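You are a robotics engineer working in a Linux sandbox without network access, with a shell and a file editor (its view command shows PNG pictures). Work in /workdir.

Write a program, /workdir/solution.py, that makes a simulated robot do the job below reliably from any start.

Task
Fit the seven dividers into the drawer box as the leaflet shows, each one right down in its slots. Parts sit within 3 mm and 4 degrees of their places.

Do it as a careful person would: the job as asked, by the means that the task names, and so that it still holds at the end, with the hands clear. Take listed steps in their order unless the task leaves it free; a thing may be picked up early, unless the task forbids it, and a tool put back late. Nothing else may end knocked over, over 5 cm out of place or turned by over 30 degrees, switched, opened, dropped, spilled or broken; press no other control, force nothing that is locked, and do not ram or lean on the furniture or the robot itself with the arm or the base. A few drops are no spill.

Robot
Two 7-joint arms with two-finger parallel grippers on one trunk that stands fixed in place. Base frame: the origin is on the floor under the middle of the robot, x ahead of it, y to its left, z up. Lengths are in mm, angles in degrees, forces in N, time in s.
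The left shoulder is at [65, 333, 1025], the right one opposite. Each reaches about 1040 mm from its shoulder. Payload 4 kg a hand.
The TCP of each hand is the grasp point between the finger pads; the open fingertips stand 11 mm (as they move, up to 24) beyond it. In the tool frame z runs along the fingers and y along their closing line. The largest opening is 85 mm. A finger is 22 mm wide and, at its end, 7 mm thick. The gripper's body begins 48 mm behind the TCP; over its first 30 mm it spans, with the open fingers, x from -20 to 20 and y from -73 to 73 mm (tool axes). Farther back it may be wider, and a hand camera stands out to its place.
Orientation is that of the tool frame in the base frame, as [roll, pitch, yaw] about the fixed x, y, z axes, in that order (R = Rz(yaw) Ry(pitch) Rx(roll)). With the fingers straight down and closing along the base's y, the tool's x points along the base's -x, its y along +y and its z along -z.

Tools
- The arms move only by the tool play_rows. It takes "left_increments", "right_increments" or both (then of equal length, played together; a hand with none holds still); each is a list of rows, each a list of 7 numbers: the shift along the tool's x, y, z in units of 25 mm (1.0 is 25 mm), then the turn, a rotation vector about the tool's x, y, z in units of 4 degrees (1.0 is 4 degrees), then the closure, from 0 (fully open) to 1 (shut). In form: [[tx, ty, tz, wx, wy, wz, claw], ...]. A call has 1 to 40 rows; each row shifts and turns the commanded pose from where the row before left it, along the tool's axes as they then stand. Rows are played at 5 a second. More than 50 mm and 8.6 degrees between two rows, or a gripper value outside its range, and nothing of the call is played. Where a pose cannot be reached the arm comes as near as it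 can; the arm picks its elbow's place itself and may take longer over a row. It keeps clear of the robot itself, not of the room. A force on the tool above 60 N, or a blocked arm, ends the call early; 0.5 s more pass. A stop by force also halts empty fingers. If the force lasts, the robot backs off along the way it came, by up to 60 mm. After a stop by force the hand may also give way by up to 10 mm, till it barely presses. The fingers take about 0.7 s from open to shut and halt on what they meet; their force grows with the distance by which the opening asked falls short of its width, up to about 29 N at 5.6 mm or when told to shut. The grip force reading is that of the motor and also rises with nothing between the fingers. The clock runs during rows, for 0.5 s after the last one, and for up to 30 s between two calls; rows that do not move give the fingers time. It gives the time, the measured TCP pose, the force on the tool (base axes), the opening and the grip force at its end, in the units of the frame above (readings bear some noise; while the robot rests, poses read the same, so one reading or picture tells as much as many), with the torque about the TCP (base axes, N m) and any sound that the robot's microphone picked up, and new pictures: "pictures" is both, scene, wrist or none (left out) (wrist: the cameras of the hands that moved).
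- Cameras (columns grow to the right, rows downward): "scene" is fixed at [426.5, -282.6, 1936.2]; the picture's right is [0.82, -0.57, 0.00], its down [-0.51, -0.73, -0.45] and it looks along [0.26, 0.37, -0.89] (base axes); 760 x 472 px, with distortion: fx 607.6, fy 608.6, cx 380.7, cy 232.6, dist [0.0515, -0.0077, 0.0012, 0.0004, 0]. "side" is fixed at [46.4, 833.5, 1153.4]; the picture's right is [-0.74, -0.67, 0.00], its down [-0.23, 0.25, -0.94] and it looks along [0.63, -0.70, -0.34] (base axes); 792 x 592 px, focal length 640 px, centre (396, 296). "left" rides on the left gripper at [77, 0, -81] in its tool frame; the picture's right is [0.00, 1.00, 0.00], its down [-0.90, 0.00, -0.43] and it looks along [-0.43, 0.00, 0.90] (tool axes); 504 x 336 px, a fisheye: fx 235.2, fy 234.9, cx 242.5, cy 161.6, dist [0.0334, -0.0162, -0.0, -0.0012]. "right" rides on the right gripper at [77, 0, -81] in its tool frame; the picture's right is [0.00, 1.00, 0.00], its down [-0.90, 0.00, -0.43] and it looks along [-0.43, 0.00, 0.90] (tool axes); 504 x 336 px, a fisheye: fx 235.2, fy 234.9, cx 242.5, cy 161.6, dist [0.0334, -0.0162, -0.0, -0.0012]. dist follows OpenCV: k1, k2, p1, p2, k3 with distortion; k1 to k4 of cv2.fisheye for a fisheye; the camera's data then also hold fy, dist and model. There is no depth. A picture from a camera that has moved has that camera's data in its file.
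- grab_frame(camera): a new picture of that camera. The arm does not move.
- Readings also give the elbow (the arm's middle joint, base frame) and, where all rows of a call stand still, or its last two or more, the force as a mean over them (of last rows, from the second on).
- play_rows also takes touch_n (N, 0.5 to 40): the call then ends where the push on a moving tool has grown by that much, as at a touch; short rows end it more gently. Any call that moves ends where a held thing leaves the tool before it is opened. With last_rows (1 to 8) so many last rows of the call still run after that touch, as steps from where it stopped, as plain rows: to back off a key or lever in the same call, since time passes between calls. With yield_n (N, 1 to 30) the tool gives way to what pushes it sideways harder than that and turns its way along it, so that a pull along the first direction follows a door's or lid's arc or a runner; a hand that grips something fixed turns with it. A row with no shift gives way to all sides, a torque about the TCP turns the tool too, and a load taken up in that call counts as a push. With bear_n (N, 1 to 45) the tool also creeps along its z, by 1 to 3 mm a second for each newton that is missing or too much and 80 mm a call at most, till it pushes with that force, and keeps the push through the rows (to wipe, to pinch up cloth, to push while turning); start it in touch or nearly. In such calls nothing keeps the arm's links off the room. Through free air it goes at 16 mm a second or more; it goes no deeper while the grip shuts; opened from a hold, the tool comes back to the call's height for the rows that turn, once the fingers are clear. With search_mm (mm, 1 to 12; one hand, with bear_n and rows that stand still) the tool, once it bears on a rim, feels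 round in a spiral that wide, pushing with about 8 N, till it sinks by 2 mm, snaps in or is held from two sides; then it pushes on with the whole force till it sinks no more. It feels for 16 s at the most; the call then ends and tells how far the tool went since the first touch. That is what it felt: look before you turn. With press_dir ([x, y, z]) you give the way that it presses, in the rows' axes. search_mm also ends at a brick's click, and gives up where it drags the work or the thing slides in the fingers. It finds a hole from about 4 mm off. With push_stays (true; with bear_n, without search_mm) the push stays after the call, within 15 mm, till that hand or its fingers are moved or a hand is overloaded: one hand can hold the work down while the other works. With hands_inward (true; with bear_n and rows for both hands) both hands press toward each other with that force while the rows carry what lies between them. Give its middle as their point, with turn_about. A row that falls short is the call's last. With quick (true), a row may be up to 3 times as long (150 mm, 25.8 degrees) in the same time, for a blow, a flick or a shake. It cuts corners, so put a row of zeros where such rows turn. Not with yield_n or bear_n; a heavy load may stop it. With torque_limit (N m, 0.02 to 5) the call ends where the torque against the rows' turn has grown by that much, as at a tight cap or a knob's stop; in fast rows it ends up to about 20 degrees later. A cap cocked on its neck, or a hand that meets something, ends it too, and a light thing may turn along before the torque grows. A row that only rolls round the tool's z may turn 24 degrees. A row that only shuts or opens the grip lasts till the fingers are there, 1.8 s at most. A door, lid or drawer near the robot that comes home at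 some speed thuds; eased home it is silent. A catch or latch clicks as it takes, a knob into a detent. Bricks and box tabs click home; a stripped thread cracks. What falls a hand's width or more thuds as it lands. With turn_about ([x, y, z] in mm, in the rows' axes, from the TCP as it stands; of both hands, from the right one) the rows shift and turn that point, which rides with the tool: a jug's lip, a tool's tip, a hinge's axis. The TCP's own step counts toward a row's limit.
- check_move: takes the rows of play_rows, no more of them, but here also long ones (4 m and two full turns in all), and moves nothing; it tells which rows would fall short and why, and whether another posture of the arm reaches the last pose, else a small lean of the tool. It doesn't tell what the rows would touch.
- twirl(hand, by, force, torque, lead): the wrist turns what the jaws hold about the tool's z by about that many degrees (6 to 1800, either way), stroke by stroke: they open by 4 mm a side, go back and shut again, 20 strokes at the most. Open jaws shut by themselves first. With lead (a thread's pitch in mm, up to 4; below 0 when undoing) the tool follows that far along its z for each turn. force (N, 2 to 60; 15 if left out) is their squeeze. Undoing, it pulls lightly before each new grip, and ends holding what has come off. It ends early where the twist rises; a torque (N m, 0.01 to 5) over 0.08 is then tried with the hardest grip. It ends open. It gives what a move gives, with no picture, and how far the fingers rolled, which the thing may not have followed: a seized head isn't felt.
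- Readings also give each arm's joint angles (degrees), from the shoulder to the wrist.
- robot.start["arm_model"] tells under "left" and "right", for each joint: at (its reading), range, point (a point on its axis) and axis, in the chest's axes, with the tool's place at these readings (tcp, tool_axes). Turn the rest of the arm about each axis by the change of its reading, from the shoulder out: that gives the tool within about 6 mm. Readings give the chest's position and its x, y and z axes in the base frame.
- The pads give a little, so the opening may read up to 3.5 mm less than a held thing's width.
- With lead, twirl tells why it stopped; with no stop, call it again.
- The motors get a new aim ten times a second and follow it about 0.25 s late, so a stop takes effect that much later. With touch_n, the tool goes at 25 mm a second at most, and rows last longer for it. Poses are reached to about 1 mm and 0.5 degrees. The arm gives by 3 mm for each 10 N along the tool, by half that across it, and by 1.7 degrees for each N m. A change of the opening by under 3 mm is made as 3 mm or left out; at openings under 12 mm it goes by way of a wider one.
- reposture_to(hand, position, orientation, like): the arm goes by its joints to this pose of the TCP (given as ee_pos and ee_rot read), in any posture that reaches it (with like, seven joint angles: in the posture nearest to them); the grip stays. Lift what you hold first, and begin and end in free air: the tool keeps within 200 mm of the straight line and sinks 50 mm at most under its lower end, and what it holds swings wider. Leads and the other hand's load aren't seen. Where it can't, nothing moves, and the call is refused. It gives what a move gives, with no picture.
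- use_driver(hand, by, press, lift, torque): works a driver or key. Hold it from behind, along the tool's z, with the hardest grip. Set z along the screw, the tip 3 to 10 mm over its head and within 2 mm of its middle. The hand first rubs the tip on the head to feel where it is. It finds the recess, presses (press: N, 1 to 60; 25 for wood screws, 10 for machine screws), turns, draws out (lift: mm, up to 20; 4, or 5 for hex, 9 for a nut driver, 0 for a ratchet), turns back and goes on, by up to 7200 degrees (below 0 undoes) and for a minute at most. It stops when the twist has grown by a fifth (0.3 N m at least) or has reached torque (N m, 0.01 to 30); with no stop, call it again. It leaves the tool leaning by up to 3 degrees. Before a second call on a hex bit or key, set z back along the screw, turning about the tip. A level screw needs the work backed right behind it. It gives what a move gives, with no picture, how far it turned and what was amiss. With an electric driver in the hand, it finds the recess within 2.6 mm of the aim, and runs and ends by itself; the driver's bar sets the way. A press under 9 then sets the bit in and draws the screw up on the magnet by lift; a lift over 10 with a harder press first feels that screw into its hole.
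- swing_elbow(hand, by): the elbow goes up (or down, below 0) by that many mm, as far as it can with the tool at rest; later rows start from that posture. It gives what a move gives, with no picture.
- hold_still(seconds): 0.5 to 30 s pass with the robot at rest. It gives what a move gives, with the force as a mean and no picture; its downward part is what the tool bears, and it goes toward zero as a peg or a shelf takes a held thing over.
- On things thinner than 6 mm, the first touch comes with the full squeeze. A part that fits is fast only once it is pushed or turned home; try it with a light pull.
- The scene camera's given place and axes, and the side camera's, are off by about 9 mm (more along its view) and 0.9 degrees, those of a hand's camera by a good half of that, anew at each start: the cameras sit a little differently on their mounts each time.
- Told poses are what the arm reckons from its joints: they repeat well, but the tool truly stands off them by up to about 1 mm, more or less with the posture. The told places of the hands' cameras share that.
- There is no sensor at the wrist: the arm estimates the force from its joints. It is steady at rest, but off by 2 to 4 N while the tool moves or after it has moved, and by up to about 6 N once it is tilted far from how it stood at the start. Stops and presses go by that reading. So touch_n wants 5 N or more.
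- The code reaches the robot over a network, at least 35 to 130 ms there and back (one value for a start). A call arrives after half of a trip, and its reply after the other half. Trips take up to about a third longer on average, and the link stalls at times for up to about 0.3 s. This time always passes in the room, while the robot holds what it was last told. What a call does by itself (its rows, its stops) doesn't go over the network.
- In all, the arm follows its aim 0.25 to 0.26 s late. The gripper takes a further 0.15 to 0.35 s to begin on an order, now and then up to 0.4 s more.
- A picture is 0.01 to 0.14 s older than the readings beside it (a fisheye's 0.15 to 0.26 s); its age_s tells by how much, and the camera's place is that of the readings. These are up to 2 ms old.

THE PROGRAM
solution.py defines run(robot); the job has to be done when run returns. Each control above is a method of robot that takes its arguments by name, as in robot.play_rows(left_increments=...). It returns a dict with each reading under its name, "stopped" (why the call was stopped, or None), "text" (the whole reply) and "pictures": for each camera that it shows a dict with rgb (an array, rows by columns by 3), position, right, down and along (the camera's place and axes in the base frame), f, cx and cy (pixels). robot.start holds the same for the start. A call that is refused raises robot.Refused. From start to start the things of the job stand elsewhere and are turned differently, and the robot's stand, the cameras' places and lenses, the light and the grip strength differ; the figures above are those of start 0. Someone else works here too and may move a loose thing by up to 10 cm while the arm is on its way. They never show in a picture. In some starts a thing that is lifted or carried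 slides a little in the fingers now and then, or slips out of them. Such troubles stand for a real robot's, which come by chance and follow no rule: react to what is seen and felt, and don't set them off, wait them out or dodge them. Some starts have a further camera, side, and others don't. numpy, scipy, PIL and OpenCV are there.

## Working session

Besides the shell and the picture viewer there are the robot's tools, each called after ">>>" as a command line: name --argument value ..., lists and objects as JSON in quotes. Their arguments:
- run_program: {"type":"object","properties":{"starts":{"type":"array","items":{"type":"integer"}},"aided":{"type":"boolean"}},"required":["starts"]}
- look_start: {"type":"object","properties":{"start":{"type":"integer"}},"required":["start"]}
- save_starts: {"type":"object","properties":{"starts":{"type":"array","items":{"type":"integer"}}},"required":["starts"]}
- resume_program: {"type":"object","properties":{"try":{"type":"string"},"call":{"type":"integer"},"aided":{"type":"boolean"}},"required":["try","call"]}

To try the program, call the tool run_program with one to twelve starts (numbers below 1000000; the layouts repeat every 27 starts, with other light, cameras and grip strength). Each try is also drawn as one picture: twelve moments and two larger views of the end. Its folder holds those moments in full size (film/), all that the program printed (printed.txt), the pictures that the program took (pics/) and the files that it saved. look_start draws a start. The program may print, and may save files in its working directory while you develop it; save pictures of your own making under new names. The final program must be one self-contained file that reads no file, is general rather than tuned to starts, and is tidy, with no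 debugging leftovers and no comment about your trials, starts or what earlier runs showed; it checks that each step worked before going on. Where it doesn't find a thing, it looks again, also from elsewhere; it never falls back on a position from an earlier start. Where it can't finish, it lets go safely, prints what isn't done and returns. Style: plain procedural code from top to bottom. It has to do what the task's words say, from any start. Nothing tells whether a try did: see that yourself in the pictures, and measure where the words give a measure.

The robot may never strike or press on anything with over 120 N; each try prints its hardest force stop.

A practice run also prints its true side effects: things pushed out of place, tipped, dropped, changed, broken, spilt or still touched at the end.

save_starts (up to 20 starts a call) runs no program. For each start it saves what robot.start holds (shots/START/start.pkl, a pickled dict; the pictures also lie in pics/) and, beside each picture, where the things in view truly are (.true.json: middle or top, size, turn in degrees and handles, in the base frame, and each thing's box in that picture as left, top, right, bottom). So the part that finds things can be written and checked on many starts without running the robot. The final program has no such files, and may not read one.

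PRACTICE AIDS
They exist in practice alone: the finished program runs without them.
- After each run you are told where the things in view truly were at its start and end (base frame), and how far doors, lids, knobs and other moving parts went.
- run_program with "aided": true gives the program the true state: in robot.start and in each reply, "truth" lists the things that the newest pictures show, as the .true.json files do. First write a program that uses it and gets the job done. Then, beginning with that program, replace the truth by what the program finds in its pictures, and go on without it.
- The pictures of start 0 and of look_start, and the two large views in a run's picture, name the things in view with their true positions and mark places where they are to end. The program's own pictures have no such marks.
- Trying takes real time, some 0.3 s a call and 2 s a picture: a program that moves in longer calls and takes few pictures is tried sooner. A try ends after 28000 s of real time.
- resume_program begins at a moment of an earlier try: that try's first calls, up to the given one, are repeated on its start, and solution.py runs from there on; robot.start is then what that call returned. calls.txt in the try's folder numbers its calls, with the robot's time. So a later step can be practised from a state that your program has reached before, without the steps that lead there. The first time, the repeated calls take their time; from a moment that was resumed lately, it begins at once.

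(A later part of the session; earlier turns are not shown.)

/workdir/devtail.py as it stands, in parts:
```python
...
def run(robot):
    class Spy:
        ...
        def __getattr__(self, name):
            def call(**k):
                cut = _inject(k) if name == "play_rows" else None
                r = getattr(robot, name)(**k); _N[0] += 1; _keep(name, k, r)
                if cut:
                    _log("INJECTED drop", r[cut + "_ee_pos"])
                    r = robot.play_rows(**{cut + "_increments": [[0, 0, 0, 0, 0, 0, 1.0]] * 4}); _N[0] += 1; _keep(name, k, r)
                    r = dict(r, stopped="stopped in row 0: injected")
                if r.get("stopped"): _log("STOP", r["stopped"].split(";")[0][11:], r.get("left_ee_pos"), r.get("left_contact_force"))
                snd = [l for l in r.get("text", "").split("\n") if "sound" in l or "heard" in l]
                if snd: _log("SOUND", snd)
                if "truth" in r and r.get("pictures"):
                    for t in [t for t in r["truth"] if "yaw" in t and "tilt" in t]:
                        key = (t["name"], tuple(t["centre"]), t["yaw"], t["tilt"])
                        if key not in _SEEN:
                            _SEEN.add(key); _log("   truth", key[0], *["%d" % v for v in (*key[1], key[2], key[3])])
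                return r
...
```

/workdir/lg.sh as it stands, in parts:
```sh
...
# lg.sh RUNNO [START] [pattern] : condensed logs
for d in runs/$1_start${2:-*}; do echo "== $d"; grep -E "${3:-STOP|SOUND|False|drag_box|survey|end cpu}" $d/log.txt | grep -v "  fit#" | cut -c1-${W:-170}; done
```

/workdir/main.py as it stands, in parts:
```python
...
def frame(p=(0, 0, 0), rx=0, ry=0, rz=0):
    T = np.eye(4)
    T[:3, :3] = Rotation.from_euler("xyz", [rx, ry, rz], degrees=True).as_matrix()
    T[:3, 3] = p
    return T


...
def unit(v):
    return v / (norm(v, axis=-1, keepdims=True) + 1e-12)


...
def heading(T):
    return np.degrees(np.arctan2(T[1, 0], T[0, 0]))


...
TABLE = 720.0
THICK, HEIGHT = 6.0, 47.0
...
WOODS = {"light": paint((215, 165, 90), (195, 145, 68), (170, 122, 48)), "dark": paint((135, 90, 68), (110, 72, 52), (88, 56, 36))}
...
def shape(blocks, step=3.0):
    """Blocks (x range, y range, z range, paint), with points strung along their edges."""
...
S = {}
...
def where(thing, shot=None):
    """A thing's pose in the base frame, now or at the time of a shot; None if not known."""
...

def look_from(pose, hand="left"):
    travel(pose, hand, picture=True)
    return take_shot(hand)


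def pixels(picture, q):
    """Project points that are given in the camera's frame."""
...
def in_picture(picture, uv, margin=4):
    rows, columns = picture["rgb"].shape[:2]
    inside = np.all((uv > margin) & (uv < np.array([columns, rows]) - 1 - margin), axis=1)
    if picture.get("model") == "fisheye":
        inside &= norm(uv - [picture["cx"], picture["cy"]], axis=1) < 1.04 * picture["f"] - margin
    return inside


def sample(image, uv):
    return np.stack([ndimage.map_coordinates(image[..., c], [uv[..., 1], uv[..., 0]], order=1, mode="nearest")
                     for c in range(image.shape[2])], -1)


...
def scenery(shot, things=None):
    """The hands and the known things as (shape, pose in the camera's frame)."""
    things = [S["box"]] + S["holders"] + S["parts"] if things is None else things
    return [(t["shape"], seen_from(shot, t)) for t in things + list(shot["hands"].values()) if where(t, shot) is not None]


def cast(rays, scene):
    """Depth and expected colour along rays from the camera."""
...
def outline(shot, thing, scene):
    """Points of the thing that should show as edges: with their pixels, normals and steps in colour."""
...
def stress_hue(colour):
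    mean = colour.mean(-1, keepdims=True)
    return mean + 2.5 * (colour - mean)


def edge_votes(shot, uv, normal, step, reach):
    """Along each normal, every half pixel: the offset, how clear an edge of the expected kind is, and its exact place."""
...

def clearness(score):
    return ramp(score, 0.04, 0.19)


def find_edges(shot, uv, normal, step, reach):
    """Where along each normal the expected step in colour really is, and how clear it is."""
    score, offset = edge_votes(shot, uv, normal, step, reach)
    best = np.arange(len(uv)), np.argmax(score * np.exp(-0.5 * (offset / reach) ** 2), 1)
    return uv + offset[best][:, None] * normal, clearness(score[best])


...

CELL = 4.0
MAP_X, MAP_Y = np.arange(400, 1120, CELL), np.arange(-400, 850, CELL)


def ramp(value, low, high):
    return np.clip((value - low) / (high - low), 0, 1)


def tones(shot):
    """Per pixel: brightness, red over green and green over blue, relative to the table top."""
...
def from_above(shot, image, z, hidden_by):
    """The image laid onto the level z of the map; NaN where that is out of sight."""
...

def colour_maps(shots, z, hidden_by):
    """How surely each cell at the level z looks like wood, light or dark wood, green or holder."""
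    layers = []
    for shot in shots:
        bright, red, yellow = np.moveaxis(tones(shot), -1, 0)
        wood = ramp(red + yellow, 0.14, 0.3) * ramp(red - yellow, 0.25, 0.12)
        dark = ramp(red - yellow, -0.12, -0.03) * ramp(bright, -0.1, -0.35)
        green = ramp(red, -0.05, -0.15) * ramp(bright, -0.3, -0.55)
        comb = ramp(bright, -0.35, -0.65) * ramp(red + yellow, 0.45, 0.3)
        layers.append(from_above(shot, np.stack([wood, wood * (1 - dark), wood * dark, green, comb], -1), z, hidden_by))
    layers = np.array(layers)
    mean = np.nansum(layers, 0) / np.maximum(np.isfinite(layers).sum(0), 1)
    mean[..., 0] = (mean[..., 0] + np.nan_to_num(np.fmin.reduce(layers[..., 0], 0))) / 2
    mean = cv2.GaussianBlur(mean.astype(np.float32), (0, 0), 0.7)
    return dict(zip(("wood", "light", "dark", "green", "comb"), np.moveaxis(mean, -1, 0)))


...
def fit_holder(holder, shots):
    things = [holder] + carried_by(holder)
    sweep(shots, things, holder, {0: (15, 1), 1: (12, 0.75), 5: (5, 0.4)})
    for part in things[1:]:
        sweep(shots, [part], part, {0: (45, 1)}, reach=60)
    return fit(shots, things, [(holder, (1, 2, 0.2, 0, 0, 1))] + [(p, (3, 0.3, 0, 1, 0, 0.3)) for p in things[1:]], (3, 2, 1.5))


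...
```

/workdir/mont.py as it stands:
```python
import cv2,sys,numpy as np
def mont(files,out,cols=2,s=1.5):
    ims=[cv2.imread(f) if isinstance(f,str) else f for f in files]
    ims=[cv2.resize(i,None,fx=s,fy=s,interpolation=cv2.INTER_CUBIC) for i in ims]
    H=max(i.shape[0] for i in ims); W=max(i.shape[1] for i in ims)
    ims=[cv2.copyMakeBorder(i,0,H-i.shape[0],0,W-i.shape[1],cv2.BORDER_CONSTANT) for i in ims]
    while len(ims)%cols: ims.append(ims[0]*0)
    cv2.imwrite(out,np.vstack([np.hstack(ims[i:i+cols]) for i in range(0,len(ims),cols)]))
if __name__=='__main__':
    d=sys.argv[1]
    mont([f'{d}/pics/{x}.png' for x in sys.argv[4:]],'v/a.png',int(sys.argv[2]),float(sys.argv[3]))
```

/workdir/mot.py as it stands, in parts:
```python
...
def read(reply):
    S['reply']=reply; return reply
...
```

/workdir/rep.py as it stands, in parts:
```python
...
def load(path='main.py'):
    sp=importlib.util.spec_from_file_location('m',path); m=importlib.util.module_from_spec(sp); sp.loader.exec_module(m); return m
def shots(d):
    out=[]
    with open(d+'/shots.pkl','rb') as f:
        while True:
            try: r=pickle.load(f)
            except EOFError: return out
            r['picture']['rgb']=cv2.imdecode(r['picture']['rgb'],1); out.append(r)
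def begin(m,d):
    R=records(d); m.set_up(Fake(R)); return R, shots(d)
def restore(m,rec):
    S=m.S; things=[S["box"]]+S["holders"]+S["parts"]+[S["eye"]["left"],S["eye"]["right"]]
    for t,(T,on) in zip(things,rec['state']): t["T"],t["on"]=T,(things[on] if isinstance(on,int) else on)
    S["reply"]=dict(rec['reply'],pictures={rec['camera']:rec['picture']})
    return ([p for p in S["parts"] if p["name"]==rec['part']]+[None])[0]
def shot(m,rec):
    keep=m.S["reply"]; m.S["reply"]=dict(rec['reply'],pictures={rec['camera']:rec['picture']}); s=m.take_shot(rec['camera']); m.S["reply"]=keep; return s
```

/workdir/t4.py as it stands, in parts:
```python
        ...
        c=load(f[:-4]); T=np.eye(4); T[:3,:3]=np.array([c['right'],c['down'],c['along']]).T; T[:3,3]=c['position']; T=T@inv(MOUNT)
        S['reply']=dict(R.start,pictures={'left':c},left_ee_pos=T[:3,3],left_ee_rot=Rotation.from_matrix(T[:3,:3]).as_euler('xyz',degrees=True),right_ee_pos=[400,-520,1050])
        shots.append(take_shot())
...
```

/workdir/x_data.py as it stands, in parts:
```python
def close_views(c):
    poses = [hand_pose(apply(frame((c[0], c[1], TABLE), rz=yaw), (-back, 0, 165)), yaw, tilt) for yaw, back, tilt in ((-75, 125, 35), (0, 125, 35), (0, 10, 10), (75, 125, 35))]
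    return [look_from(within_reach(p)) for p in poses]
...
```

```bash
cd /workdir && cat > t7.py <<'E'
import rep, cv2, glob, numpy as np, pickle, re
from mont import mont
cases=[]
for d in sorted(glob.glob('runs/016_start*')):
    SH=rep.shots(d); log=open(d+'/log.txt').read()
    tr=re.findall(r'TRUTH (.*?) (\[.*)',log)
    idx=[i for i,r in enumerate(SH) if 'close_views' in r['stack']]
    for n in range(len(idx)//4):
        i=idx[4*n]
        cases.append(dict(d=d,name=tr[n][0],truth=eval(tr[n][1]),recs=SH[i:i+7],n=n))
pickle.dump(cases,open('v/cases16.pkl','wb'))
print(len(cases))
for k,c in enumerate(cases): print(k,c['d'][9:],c['name'],c['truth'])
sel=[0,3,4,5,6,9,17,18,19,23,27,28]
ims=[]
for k in sel:
    if k<len(cases):
        im=cases[k]['recs'][1]['picture']['rgb'][...,::-1].copy()[:260]; cv2.putText(im,str(k),(10,30),0,1,(0,0,255),2); ims.append(im)
mont(ims,'v/a.png',3,1.2)
E
python3 t7.py
```

```text
27
0 start0 first cross divider [([699.0, 299.0, 798.0], -15.0, 1, [772.0, 823.0]), ([747.0, -116.0, 755.0], 8.0, 0, [732.0, 779.0])]
1 start0 second cross divider [([699.0, 299.0, 798.0], -15.0, 1, [772.0, 823.0]), ([655.0, 212.0, 749.0], -17.0, 0, [726.0, 773.0])]
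2 start0 bridge divider [([695.0, 367.0, 750.0], -17.0, 2, [726.0, 773.0])]
3 start1 light short divider [([711.0, -21.0, 769.0], -2.0, 0, [746.0, 793.0])]
4 start1 dark short divider [([635.0, 202.0, 756.0], 1.0, 90, [726.0, 786.0])]
5 start15 dark long divider [([727.0, 523.0, 749.0], 2.0, 90, [746.0, 752.0])]
6 start15 first cross divider [([706.0, -42.0, 749.0], 9.0, 90, [746.0, 752.0]), ([732.0, -108.0, 755.0], 9.0, 0, [732.0, 779.0])]
7 start15 second cross divider [([706.0, -42.0, 749.0], 9.0, 90, [746.0, 752.0]), ([742.0, 222.0, 749.0], 9.0, 0, [726.0, 773.0])]
8 start16 bridge divider [([736.0, 584.0, 755.0], -10.0, 0, [732.0, 779.0])]
9 start16 light short divider [([715.0, 160.0, 778.0], -23.0, 52, [725.0, 832.0])]
10 start16 dark short divider [([704.0, -154.0, 755.0], -8.0, 0, [732.0, 779.0])]
11 start18 light short divider [([781.0, 266.0, 749.0], 1.0, 0, [726.0, 773.0])]
12 start18 dark short divider [([646.0, 149.0, 749.0], 1.0, 0, [726.0, 773.0])]
13 start21 light short divider [([786.0, 332.0, 749.0], 8.0, 0, [726.0, 773.0])]
14 start21 dark short divider [([651.0, -152.0, 755.0], -20.0, 0, [732.0, 779.0])]
15 start22 second cross divider [([693.0, 357.0, 749.0], 3.0, 0, [726.0, 773.0]), ([694.0, -105.0, 755.0], -8.0, 0, [732.0, 779.0])]
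16 start22 bridge divider [([686.0, 419.0, 796.0], 2.0, 0, [773.0, 820.0])]
17 start22 light short divider [([708.0, -8.0, 769.0], -5.0, 0, [746.0, 793.0])]
18 start23 first cross divider [([712.0, 300.0, 779.0], -9.0, 90, [776.0, 782.0]), ([742.0, -103.0, 755.0], -1.0, 0, [732.0, 779.0])]
19 start23 second cross divider [([712.0, 300.0, 779.0], -9.0, 90, [776.0, 782.0]), ([742.0, -103.0, 755.0], -1.0, 0, [732.0, 779.0])]
20 start23 bridge divider [([690.0, 603.0, 755.0], 1.0, 0, [732.0, 779.0])]
21 start26 second cross divider [([699.0, 334.0, 749.0], -11.0, 0, [726.0, 773.0]), ([656.0, 52.0, 729.0], -9.0, 105, [720.0, 738.0])]
22 start26 bridge divider [([729.0, 600.0, 755.0], -1.0, 0, [732.0, 779.0])]
23 start26 light short divider [([656.0, -43.0, 756.0], -2.0, 9, [732.0, 779.0])]
24 start6 dark long divider [([754.0, 519.0, 755.0], 1.0, 0, [732.0, 779.0])]
25 start6 first cross divider [([676.0, 79.0, 781.0], 0.0, 20, [719.0, 843.0]), ([694.0, -78.0, 755.0], -3.0, 0, [732.0, 779.0])]
26 start6 second cross divider [([679.0, 48.0, 736.0], -1.0, 125, [720.0, 752.0]), ([674.0, 156.0, 798.0], 0.0, 1, [772.0, 824.0])]
```

View /workdir/runs/016_start24/fit006.jpg

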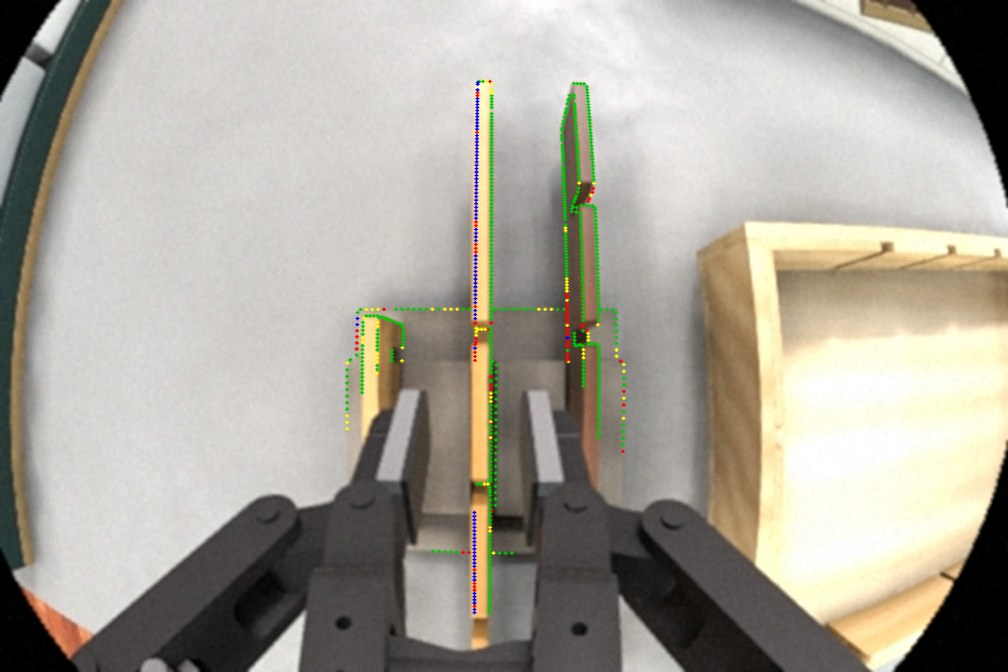

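View /workdir/v/a.png

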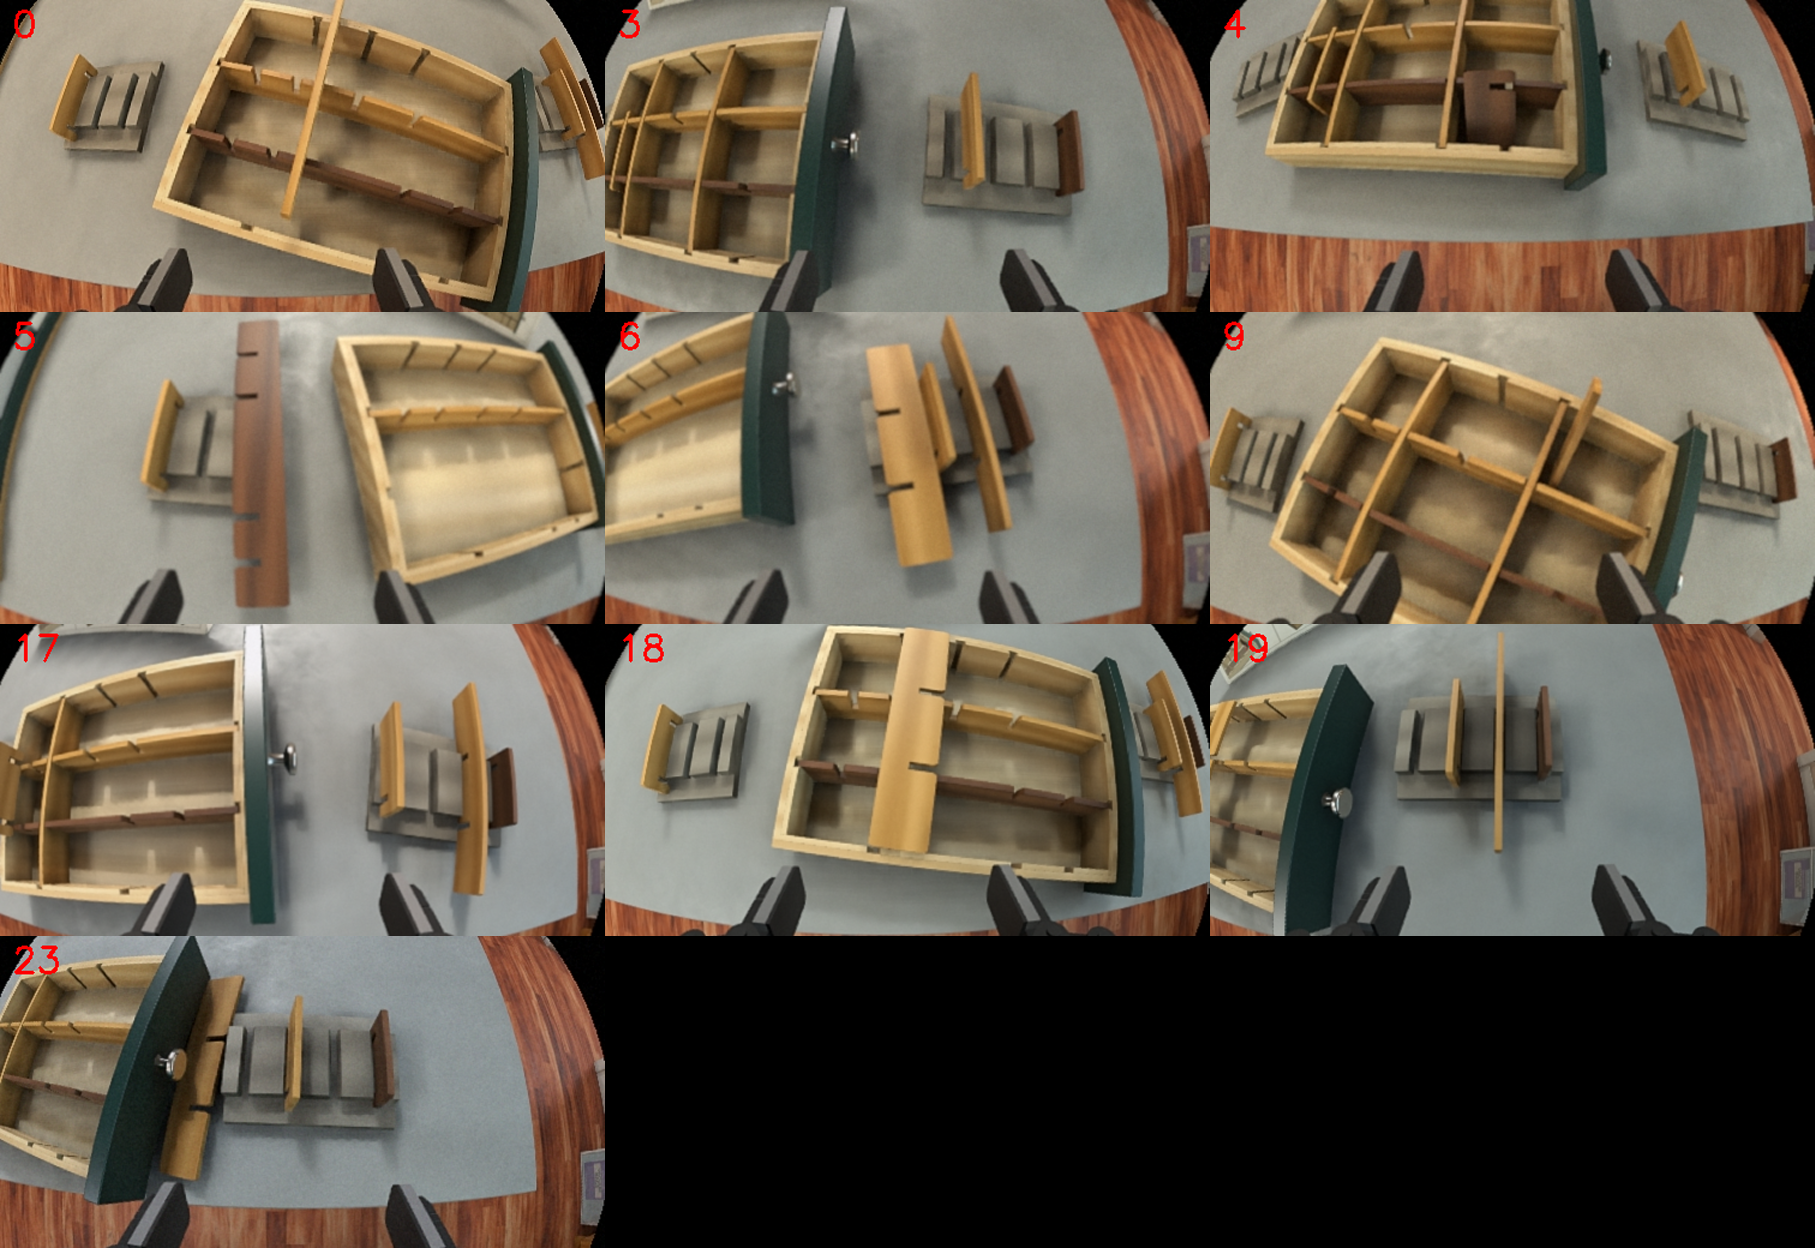

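```bash
cd /workdir && cat > t8.py <<'E'
import rep, numpy as np, cv2
np.set_printoptions(precision=1, suppress=True, linewidth=200)
m=rep.load(); S=m.S
R,SH=rep.begin(m,'runs/016_start24')
rec=SH[-1]; part=rep.restore(m,rec); shot=rep.shot(m,rec)
print(m.fit_holder(part["on"],[shot]), part["agree"])
P,uv,n,step=m.outline(shot,part,m.scenery(shot))
for y in (60,100,140,200,280):
    print(y, np.sort(uv[np.abs(uv[:,1]-y)<1][:,0]))
    print(shot['picture']['rgb'][y,233:251].T)
E
python3 t8.py
```

```text
True 0.5842696629213483
60 [238.1 238.1 245.3 245.3]
[[218 218 218 225 245 255 255 254 255 255 252 234 206 202 203 203 204 202]
 [214 213 210 209 223 239 243 243 245 244 230 207 186 189 195 199 201 199]
 [210 207 199 186 186 186 182 179 183 184 175 163 160 179 192 197 198 197]]
100 [237.6 245.3]
[[181 184 195 223 249 255 255 254 254 255 248 213 177 167 167 166 161 159]
 [177 176 175 195 215 223 228 228 230 228 216 181 152 153 159 160 158 158]
 [173 168 155 154 157 156 160 160 160 161 156 133 124 142 154 158 157 155]]
140 [237.2 237.3 245.2]
[[136 136 169 227 253 255 254 253 255 255 241 199 167 153 149 145 142 141]
 [129 122 141 187 207 211 215 219 223 221 206 169 146 143 146 144 141 139]
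 [125 110 110 131 135 132 134 138 147 149 143 123 118 129 138 138 137 138]]
200 [244.9]
[[144 140 163 226 254 255 253 253 255 255 217 149  97  59  56  83 107 110]
 [129 114 125 176 196 200 200 203 213 214 179 119  78  46  46  75  99 102]
 [114  89  80 112 120 119 117 118 129 139 115  73  49  31  39  67  93  94]]
280 [236.7 236.7 244.4]
[[121 140 193 239 254 254 255 255 255 238 192 135 105  96  91  84  78  73]
 [114 122 159 189 198 195 196 198 196 185 149 109  95  93  90  84  79  71]
 [106 101 116 126 122 113 114 118 119 116  96  77  79  85  87  81  76  69]]
```

```bash
cd /workdir && cat > t9.py <<'E'
# pre-pick agreement with / without glare correction
import rep, numpy as np, cv2, glob, sys
np.set_printoptions(precision=2, suppress=True, linewidth=200)
m=rep.load(); S=m.S
def make(k):
    def find_edges(shot, uv, normal, step, reach):
        score, offset = m.edge_votes(shot, uv, normal, step, reach)
        best = np.arange(len(uv)), np.argmax(score * np.exp(-0.5 * (offset / reach) ** 2), 1)
        at = uv + offset[best][:, None] * normal
        glare = [m.ramp(m.sample(shot["light"][..., :1], at + s * normal)[:, 0], 0.9, 0.99) for s in (-2.5, 2.5)]
        return at + k * (glare[1] - glare[0])[:, None] * normal, m.clearness(score[best])
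    return find_edges
out=[]
for d in sorted(glob.glob('runs/016_start*'))+sorted(glob.glob('runs/015_start*')):
    R,SH=rep.begin(m,d); seen=set()
    for rec in SH:
        if 'pick' in rec['stack'] and rec['stack'][0]=='look_from' and rec['part'] not in seen:
            seen.add(rec['part']); row=[]
            if rec['picture']['rgb'][...,0].max()<250 or (rec['picture']['rgb'][:,225:260,0]>250).mean()<0.02: continue
            for k in (0,0.4,0.8):
                m.find_edges=make(k); part=rep.restore(m,rec); shot=rep.shot(m,rec); m.fit_holder(part["on"],[shot]); row.append(part["agree"])
            out.append(row)
            if row[0]<0.8 or row[2]<0.8: print(d[5:],rec['part'],np.array(row))
print(len(out),np.mean(out,0))
E
time python3 t9.py
```

```text
016_start24 light long divider [0.62 0.77 0.93]
015_start14 light long divider [0.92 0.75 0.71]
015_start19 bridge divider [0.77 0.92 0.98]
17 [0.88 0.91 0.92]
real	0m26.519s
user	0m26.324s
sys	0m0.307s
```

```bash
cd /workdir && python3 - <<'E'
s=open('main.py').read()
s=s.replace('''    return uv + offset[best][:, None] * normal, clearness(score[best])
''','''    at = uv + offset[best][:, None] * normal
    # Overexposed faces look wider than they are.
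    glare = [ramp(sample(shot["light"][..., :1], at + s * normal), 0.9, 0.99) for s in (-2.5, 2.5)]
    return at + 0.5 * (glare[1] - glare[0]) * normal, ramp(score[best], 0.04, 0.19)
''')
s=s.replace('''def clearness(score):
    return ramp(score, 0.04, 0.19)


''','')
s=s.replace('''def colour_maps(shots, z, hidden_by):
    """How surely each cell at the level z looks like wood, light or dark wood, green or holder."""
    layers = []
    for shot in shots:
        bright, red, yellow = np.moveaxis(tones(shot), -1, 0)
        wood = ramp(red + yellow, 0.14, 0.3) * ramp(red - yellow, 0.25, 0.12)
        dark = ramp(red - yellow, -0.12, -0.03) * ramp(bright, -0.1, -0.35)
        green = ramp(red, -0.05, -0.15) * ramp(bright, -0.3, -0.55)
        comb = ramp(bright, -0.35, -0.65) * ramp(red + yellow, 0.45, 0.3)
        layers.append(from_above(shot, np.stack([wood, wood * (1 - dark), wood * dark, green, comb], -1), z, hidden_by))
    layers = np.array(layers)
''','''def colours(shot):
    """How surely each pixel looks like each of the MATERIALS."""
    bright, red, yellow = np.moveaxis(tones(shot), -1, 0)
    wood = ramp(red + yellow, 0.14, 0.3) * ramp(red - yellow, 0.25, 0.12)
    dark = ramp(red - yellow, -0.12, -0.03) * ramp(bright, -0.1, -0.35)
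    green = ramp(red, -0.05, -0.15) * ramp(bright, -0.3, -0.55)
    comb = ramp(bright, -0.35, -0.65) * ramp(red + yellow, 0.45, 0.3)
    return np.stack([wood, wood * (1 - dark), wood * dark, green, comb], -1)


def colour_maps(shots, z, hidden_by):
    """The same for each cell of the map at the level z, from all pictures."""
    layers = np.array([from_above(shot, colours(shot), z, hidden_by) for shot in shots])
''')
s=s.replace('''dict(zip(("wood", "light", "dark", "green", "comb"), np.moveaxis(mean, -1, 0)))''','''dict(zip(MATERIALS, np.moveaxis(mean, -1, 0)))''')
s=s.replace('''CELL = 4.0
''','''CELL = 4.0
MATERIALS = ("wood", "light", "dark", "green", "comb")
''')
open('main.py','w').write(s)
E
cat > lost.py <<'E'
# ---------------------------------------------------------------- finding a divider that has fallen

def clues(shot, part):
    """Per pixel: the depth of the known things, what speaks for the divider's face, and the edges that nothing known explains."""
    picture = shot["picture"]
    v, u = np.indices(picture["rgb"].shape[:2])
    uv, angle = np.c_[u.ravel(), v.ravel()], np.linspace(0, 1.3, 200)
    spread = (pixels(picture, np.c_[np.sin(angle), 0 * angle, np.cos(angle)])[:, 0] - picture["cx"]) / picture["f"]
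    out = (uv - [picture["cx"], picture["cy"]]) / [picture["f"], picture["fy"]]
    angle = np.interp(norm(out, axis=1), spread, angle)
    depth, known = cast(np.c_[unit(out) * np.sin(angle)[:, None], np.cos(angle)], scenery(shot))
    depth = np.where(in_picture(picture, uv), np.minimum(depth, 1000), 0).reshape(u.shape)
    known = np.nan_to_num(known).reshape(u.shape + (3,))
    creases = np.ptp([ndimage.maximum_filter(known, (5, 5, 1)), ndimage.minimum_filter(known, (5, 5, 1))], axis=0).max(2) > 0.05
    creases |= ndimage.maximum_filter(depth, 5) - ndimage.minimum_filter(depth, 5) > 25
    image = cv2.GaussianBlur(stress_hue(np.log(shot["light"] + 0.02) / 1.6), (0, 0), 1.0)
    dx, dy = (cv2.Sobel(image, -1, *d) for d in ((1, 0), (0, 1)))
    edges = cv2.Canny((100 * dx).astype(np.int16), (100 * dy).astype(np.int16), 12, 25, L2gradient=True) > 0
    slant = np.sum((dx + 1j * dy) ** 2, 2)
    own = np.abs(known[:, :, None] - WOODS[part["wood"]]).max(3).min(2) < 0.01
    boxy = (known[..., 0] - known[..., 2] > 0.35) & (part["wood"] == "light") & (known[..., 1] > 4.55)
    like = colours(shot)[..., MATERIALS.index(part["wood"])]
    face = np.where(own, like - 1.2, np.where(boxy, like - 1, 2 * like - 1)) - 4 * (edges & creases)
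    return depth, face, edges * ~creases * slant / (np.abs(slant) + 1e-9)


def plate_scores(poses, part, shots, maps, blur):
    """How well a plate of the divider's size, at each of these poses, explains the clues."""
    h, w = part["length"] / 2, HEIGHT / 2
    s, t = (np.arange(8) - 3.5) / 4, np.array([-0.5, 0.5])
    points = np.array([(x * h, 0, z * w) for z in (-1, 1, -0.4, 0.4) for x in s] + [(x * h, 0, z * w) for x in (-1, 1) for z in t])
    total = np.zeros(len(poses))
    for shot, (depth, face, edges) in zip(shots, maps):
        face = ndimage.gaussian_filter(face, max(blur, 2))
        edges = ndimage.gaussian_filter(edges, blur) * 2.5 * blur
        edges /= np.maximum(np.abs(edges), 1)
        for i in range(0, len(poses), 10000):
            T = inv(where(shot["eye"], shot)) @ poses[i:i + 10000]
            facing = np.sum(T[:, :3, 1] * unit(T[:, :3, 3]), 1)
            q = points @ T[:, :3, :3].transpose(0, 2, 1) + (T[:, :3, 3] - 3 * np.sign(facing)[:, None] * T[:, :3, 1])[:, None]
            uv = pixels(shot["picture"], q.reshape(-1, 3)).reshape(len(T), -1, 2)
            u, v = np.moveaxis(np.clip(uv + 0.5, 0, np.array(depth.shape[::-1]) - 1).astype(int), -1, 0)
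            shown, z = norm(q, axis=2) < depth[v, u] + blur + 1, uv[..., 0] + 1j * uv[..., 1]
            along = np.gradient(z[:, :16].reshape(-1, 2, 8), axis=2).reshape(-1, 16)
            across = np.repeat(z[:, 33::2] - z[:, 32::2], 2, axis=1)
            way, rim = np.c_[along, across], np.r_[0:16, 32:36]
            match = -np.real(edges[v[:, rim], u[:, rim]] * np.conj(way) ** 2) / (np.abs(way) + 1e-9) - 0.3 * np.abs(way)
            width = np.abs(np.imag((z[:, 8:16] - z[:, :8]) * np.conj(along[:, :8]))) + 6 * np.abs(along[:, :8])
            total[i:i + 10000] += np.sum(match * shown[:, rim], 1) + np.sum((face[v, u] * shown)[:, 16:32] * np.tile(width, 2), 1) / 40
    return total


def poses_of(values):
    poses = np.tile(np.eye(4), (len(values), 1, 1))
    poses[:, :3, :3], poses[:, :3, 3] = Rotation.from_euler("xyz", values[:, 3:], degrees=True).as_matrix(), values[:, :3]
    return poses


def hunt(part, shots, likely):
    """Search all ways the divider may lie near the likely pose: many random tries, of which the best climb on."""
    rng, maps, n = np.random.default_rng(0), [clues(shot, part) for shot in shots], 150000
    wide = np.where(rng.random((n, 2)) < 0.3, 8, 1) * rng.normal(size=(n, 2))
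    values = np.c_[likely[:2, 3] + rng.normal(size=(n, 2)) * 55, TABLE + rng.uniform(0, 90, n),
                   rng.uniform(-90, 90, n), wide * [4, 6] + [0, heading(likely)]]
    lever = np.array([1, 1, 1, 2.5, 115 / part["length"], 115 / part["length"]])
    for blur, keep, rounds in ((7, 3000, 12), (4, 800, 20), (2.5, 200, 30), (1.3, 50, 40)):
        scores = plate_scores(poses_of(values), part, shots, maps, blur)
        values, scores = values[np.argsort(-scores)[:keep]], np.sort(scores)[::-1][:keep]
        for _ in range(rounds):
            tried = values + 1.5 * blur * lever * rng.normal(size=values.shape) * (rng.random(values.shape) < 0.4)
            new = plate_scores(poses_of(tried), part, shots, maps, blur)
            values[new > scores], scores = tried[new > scores], np.maximum(new, scores)
    return poses_of(values)[scores.argmax()], scores.max()
E
cat > t10.py <<'E'
import rep, cv2, pickle, numpy as np, time, sys
from mont import mont
np.set_printoptions(precision=1, suppress=True, linewidth=200)
m=rep.load(); S=m.S; exec(open('lost.py').read(), m.__dict__)
cases=pickle.load(open('v/cases16.pkl','rb'))
def setup(c):
    R,SH=rep.begin(m,c['d']); rep.restore(m,c['recs'][0])
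    part=[p for p in S['parts'] if p['name']==c['name']][0]
    shots=[rep.shot(m,r) for r in c['recs'][:4]]
    import re
    log=open(c['d']+'/log.txt').read(); call=int(re.findall(r'(\d+)\|\d+\| INJECTED',log)[c['n']]); r=R[call][2]
    hand=m.frame(r['left_ee_pos'],*r['left_ee_rot'])
    held=[x for x in SH if x['part']==c['name'] and x['stack'][0]=='droop'][0]
    likely=hand@held['state'][3+S['parts'].index(part)][0]
    return part,shots,likely
if __name__=='__main__':
    ims=[]
    for k in map(int,sys.argv[1:]):
        c=cases[k]; part,shots,likely=setup(c)
        d,f,e=m.clues(shots[1],part)
        im=shots[1]['picture']['rgb'][...,::-1]
        v=np.dstack([np.clip(128+100*f,0,255)]*3).astype(np.uint8); v[np.abs(e)>0.5]=(0,0,255); v[d<150]=(80,40,0)
        ims+=[im,v]
    mont(ims,'v/a.png',4,1.0)
E
python3 t10.py 0 4 9 16 18 21
```

```text
(no output)
```

View /workdir/v/a.png

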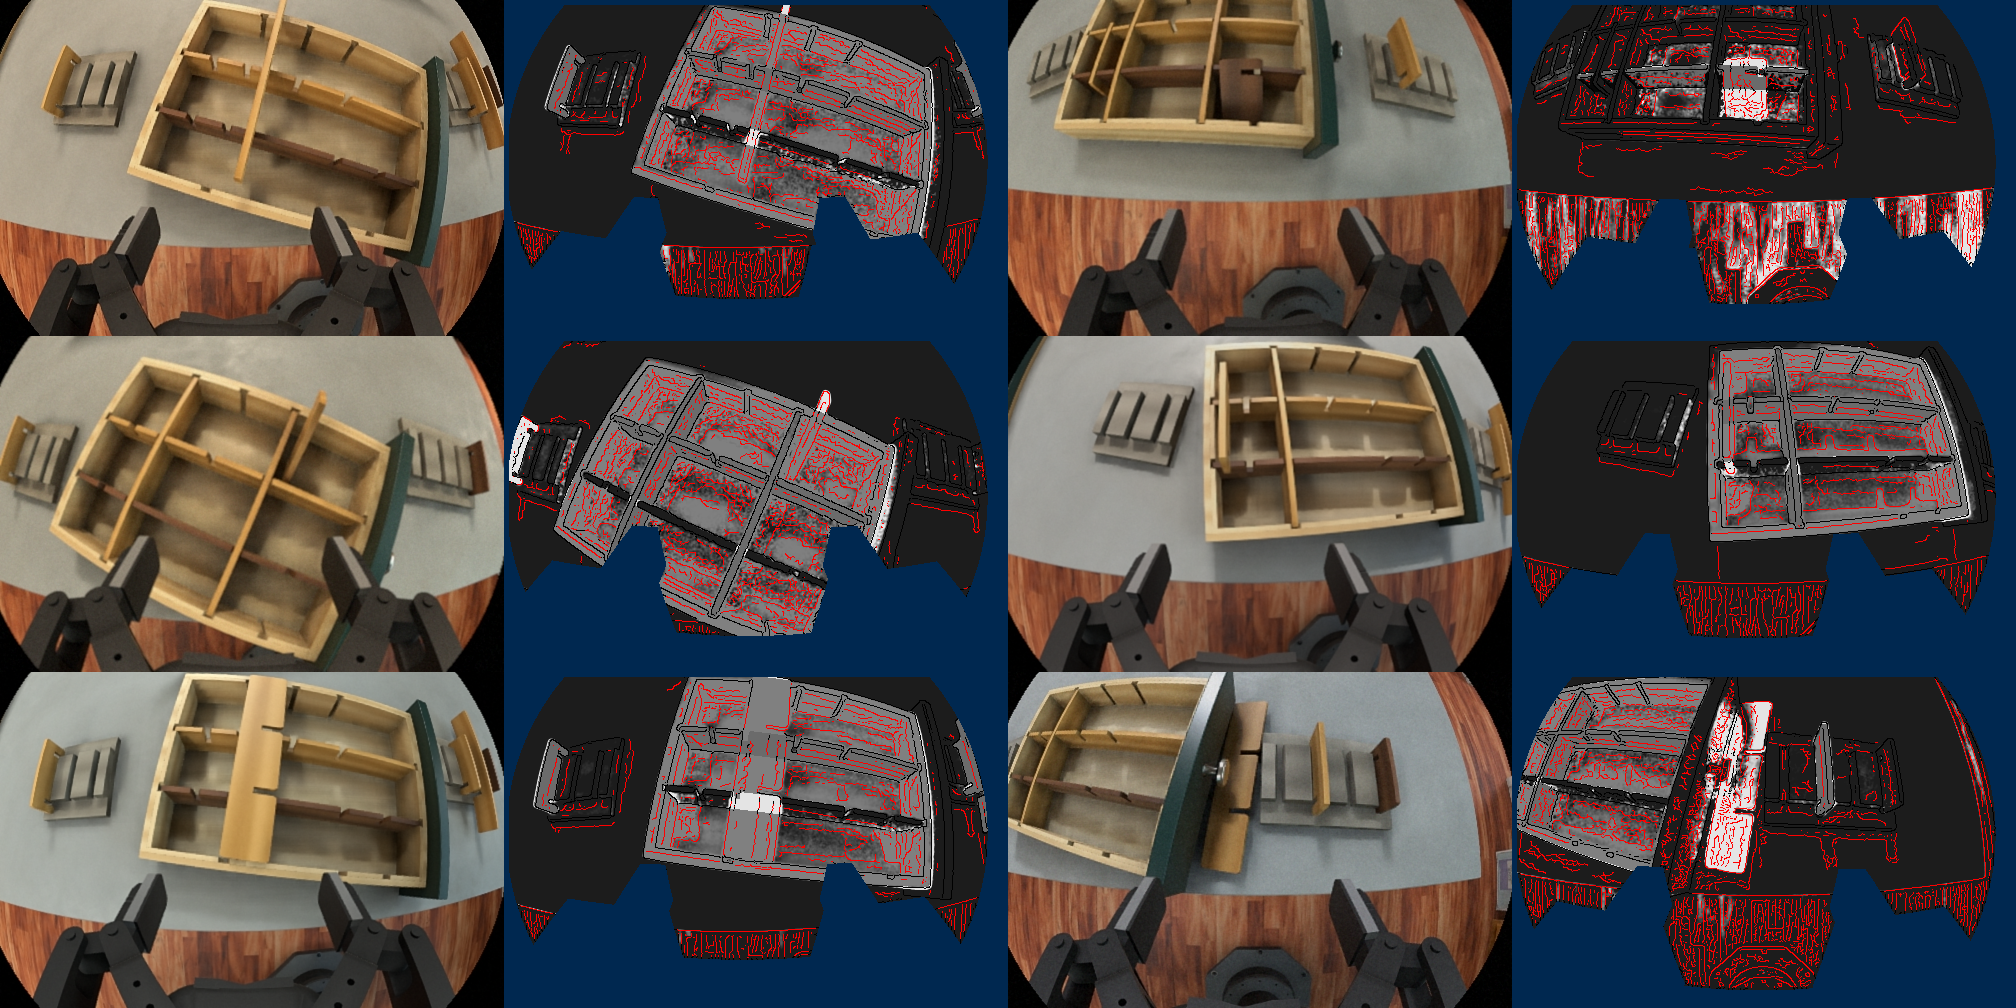

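```bash
cd /workdir && cat > t11.py <<'E'
from t10 import *
ims=[]
for k in map(int,sys.argv[1:]):
    c=cases[k]; part,shots,likely=setup(c)
    for j in (0,):
        t=m.tones(shots[j]); im=shots[j]['picture']['rgb'][...,::-1]
        y=cv2.applyColorMap(np.clip(t[...,2]/0.9*255,0,255).astype(np.uint8),cv2.COLORMAP_TURBO)
        ims+=[im[:280],y[:280]]
mont(ims,'v/a.png',4,1.0)
E
python3 t11.py 0 2 9 11 16 18 26 13
```

```text
(no output)
```

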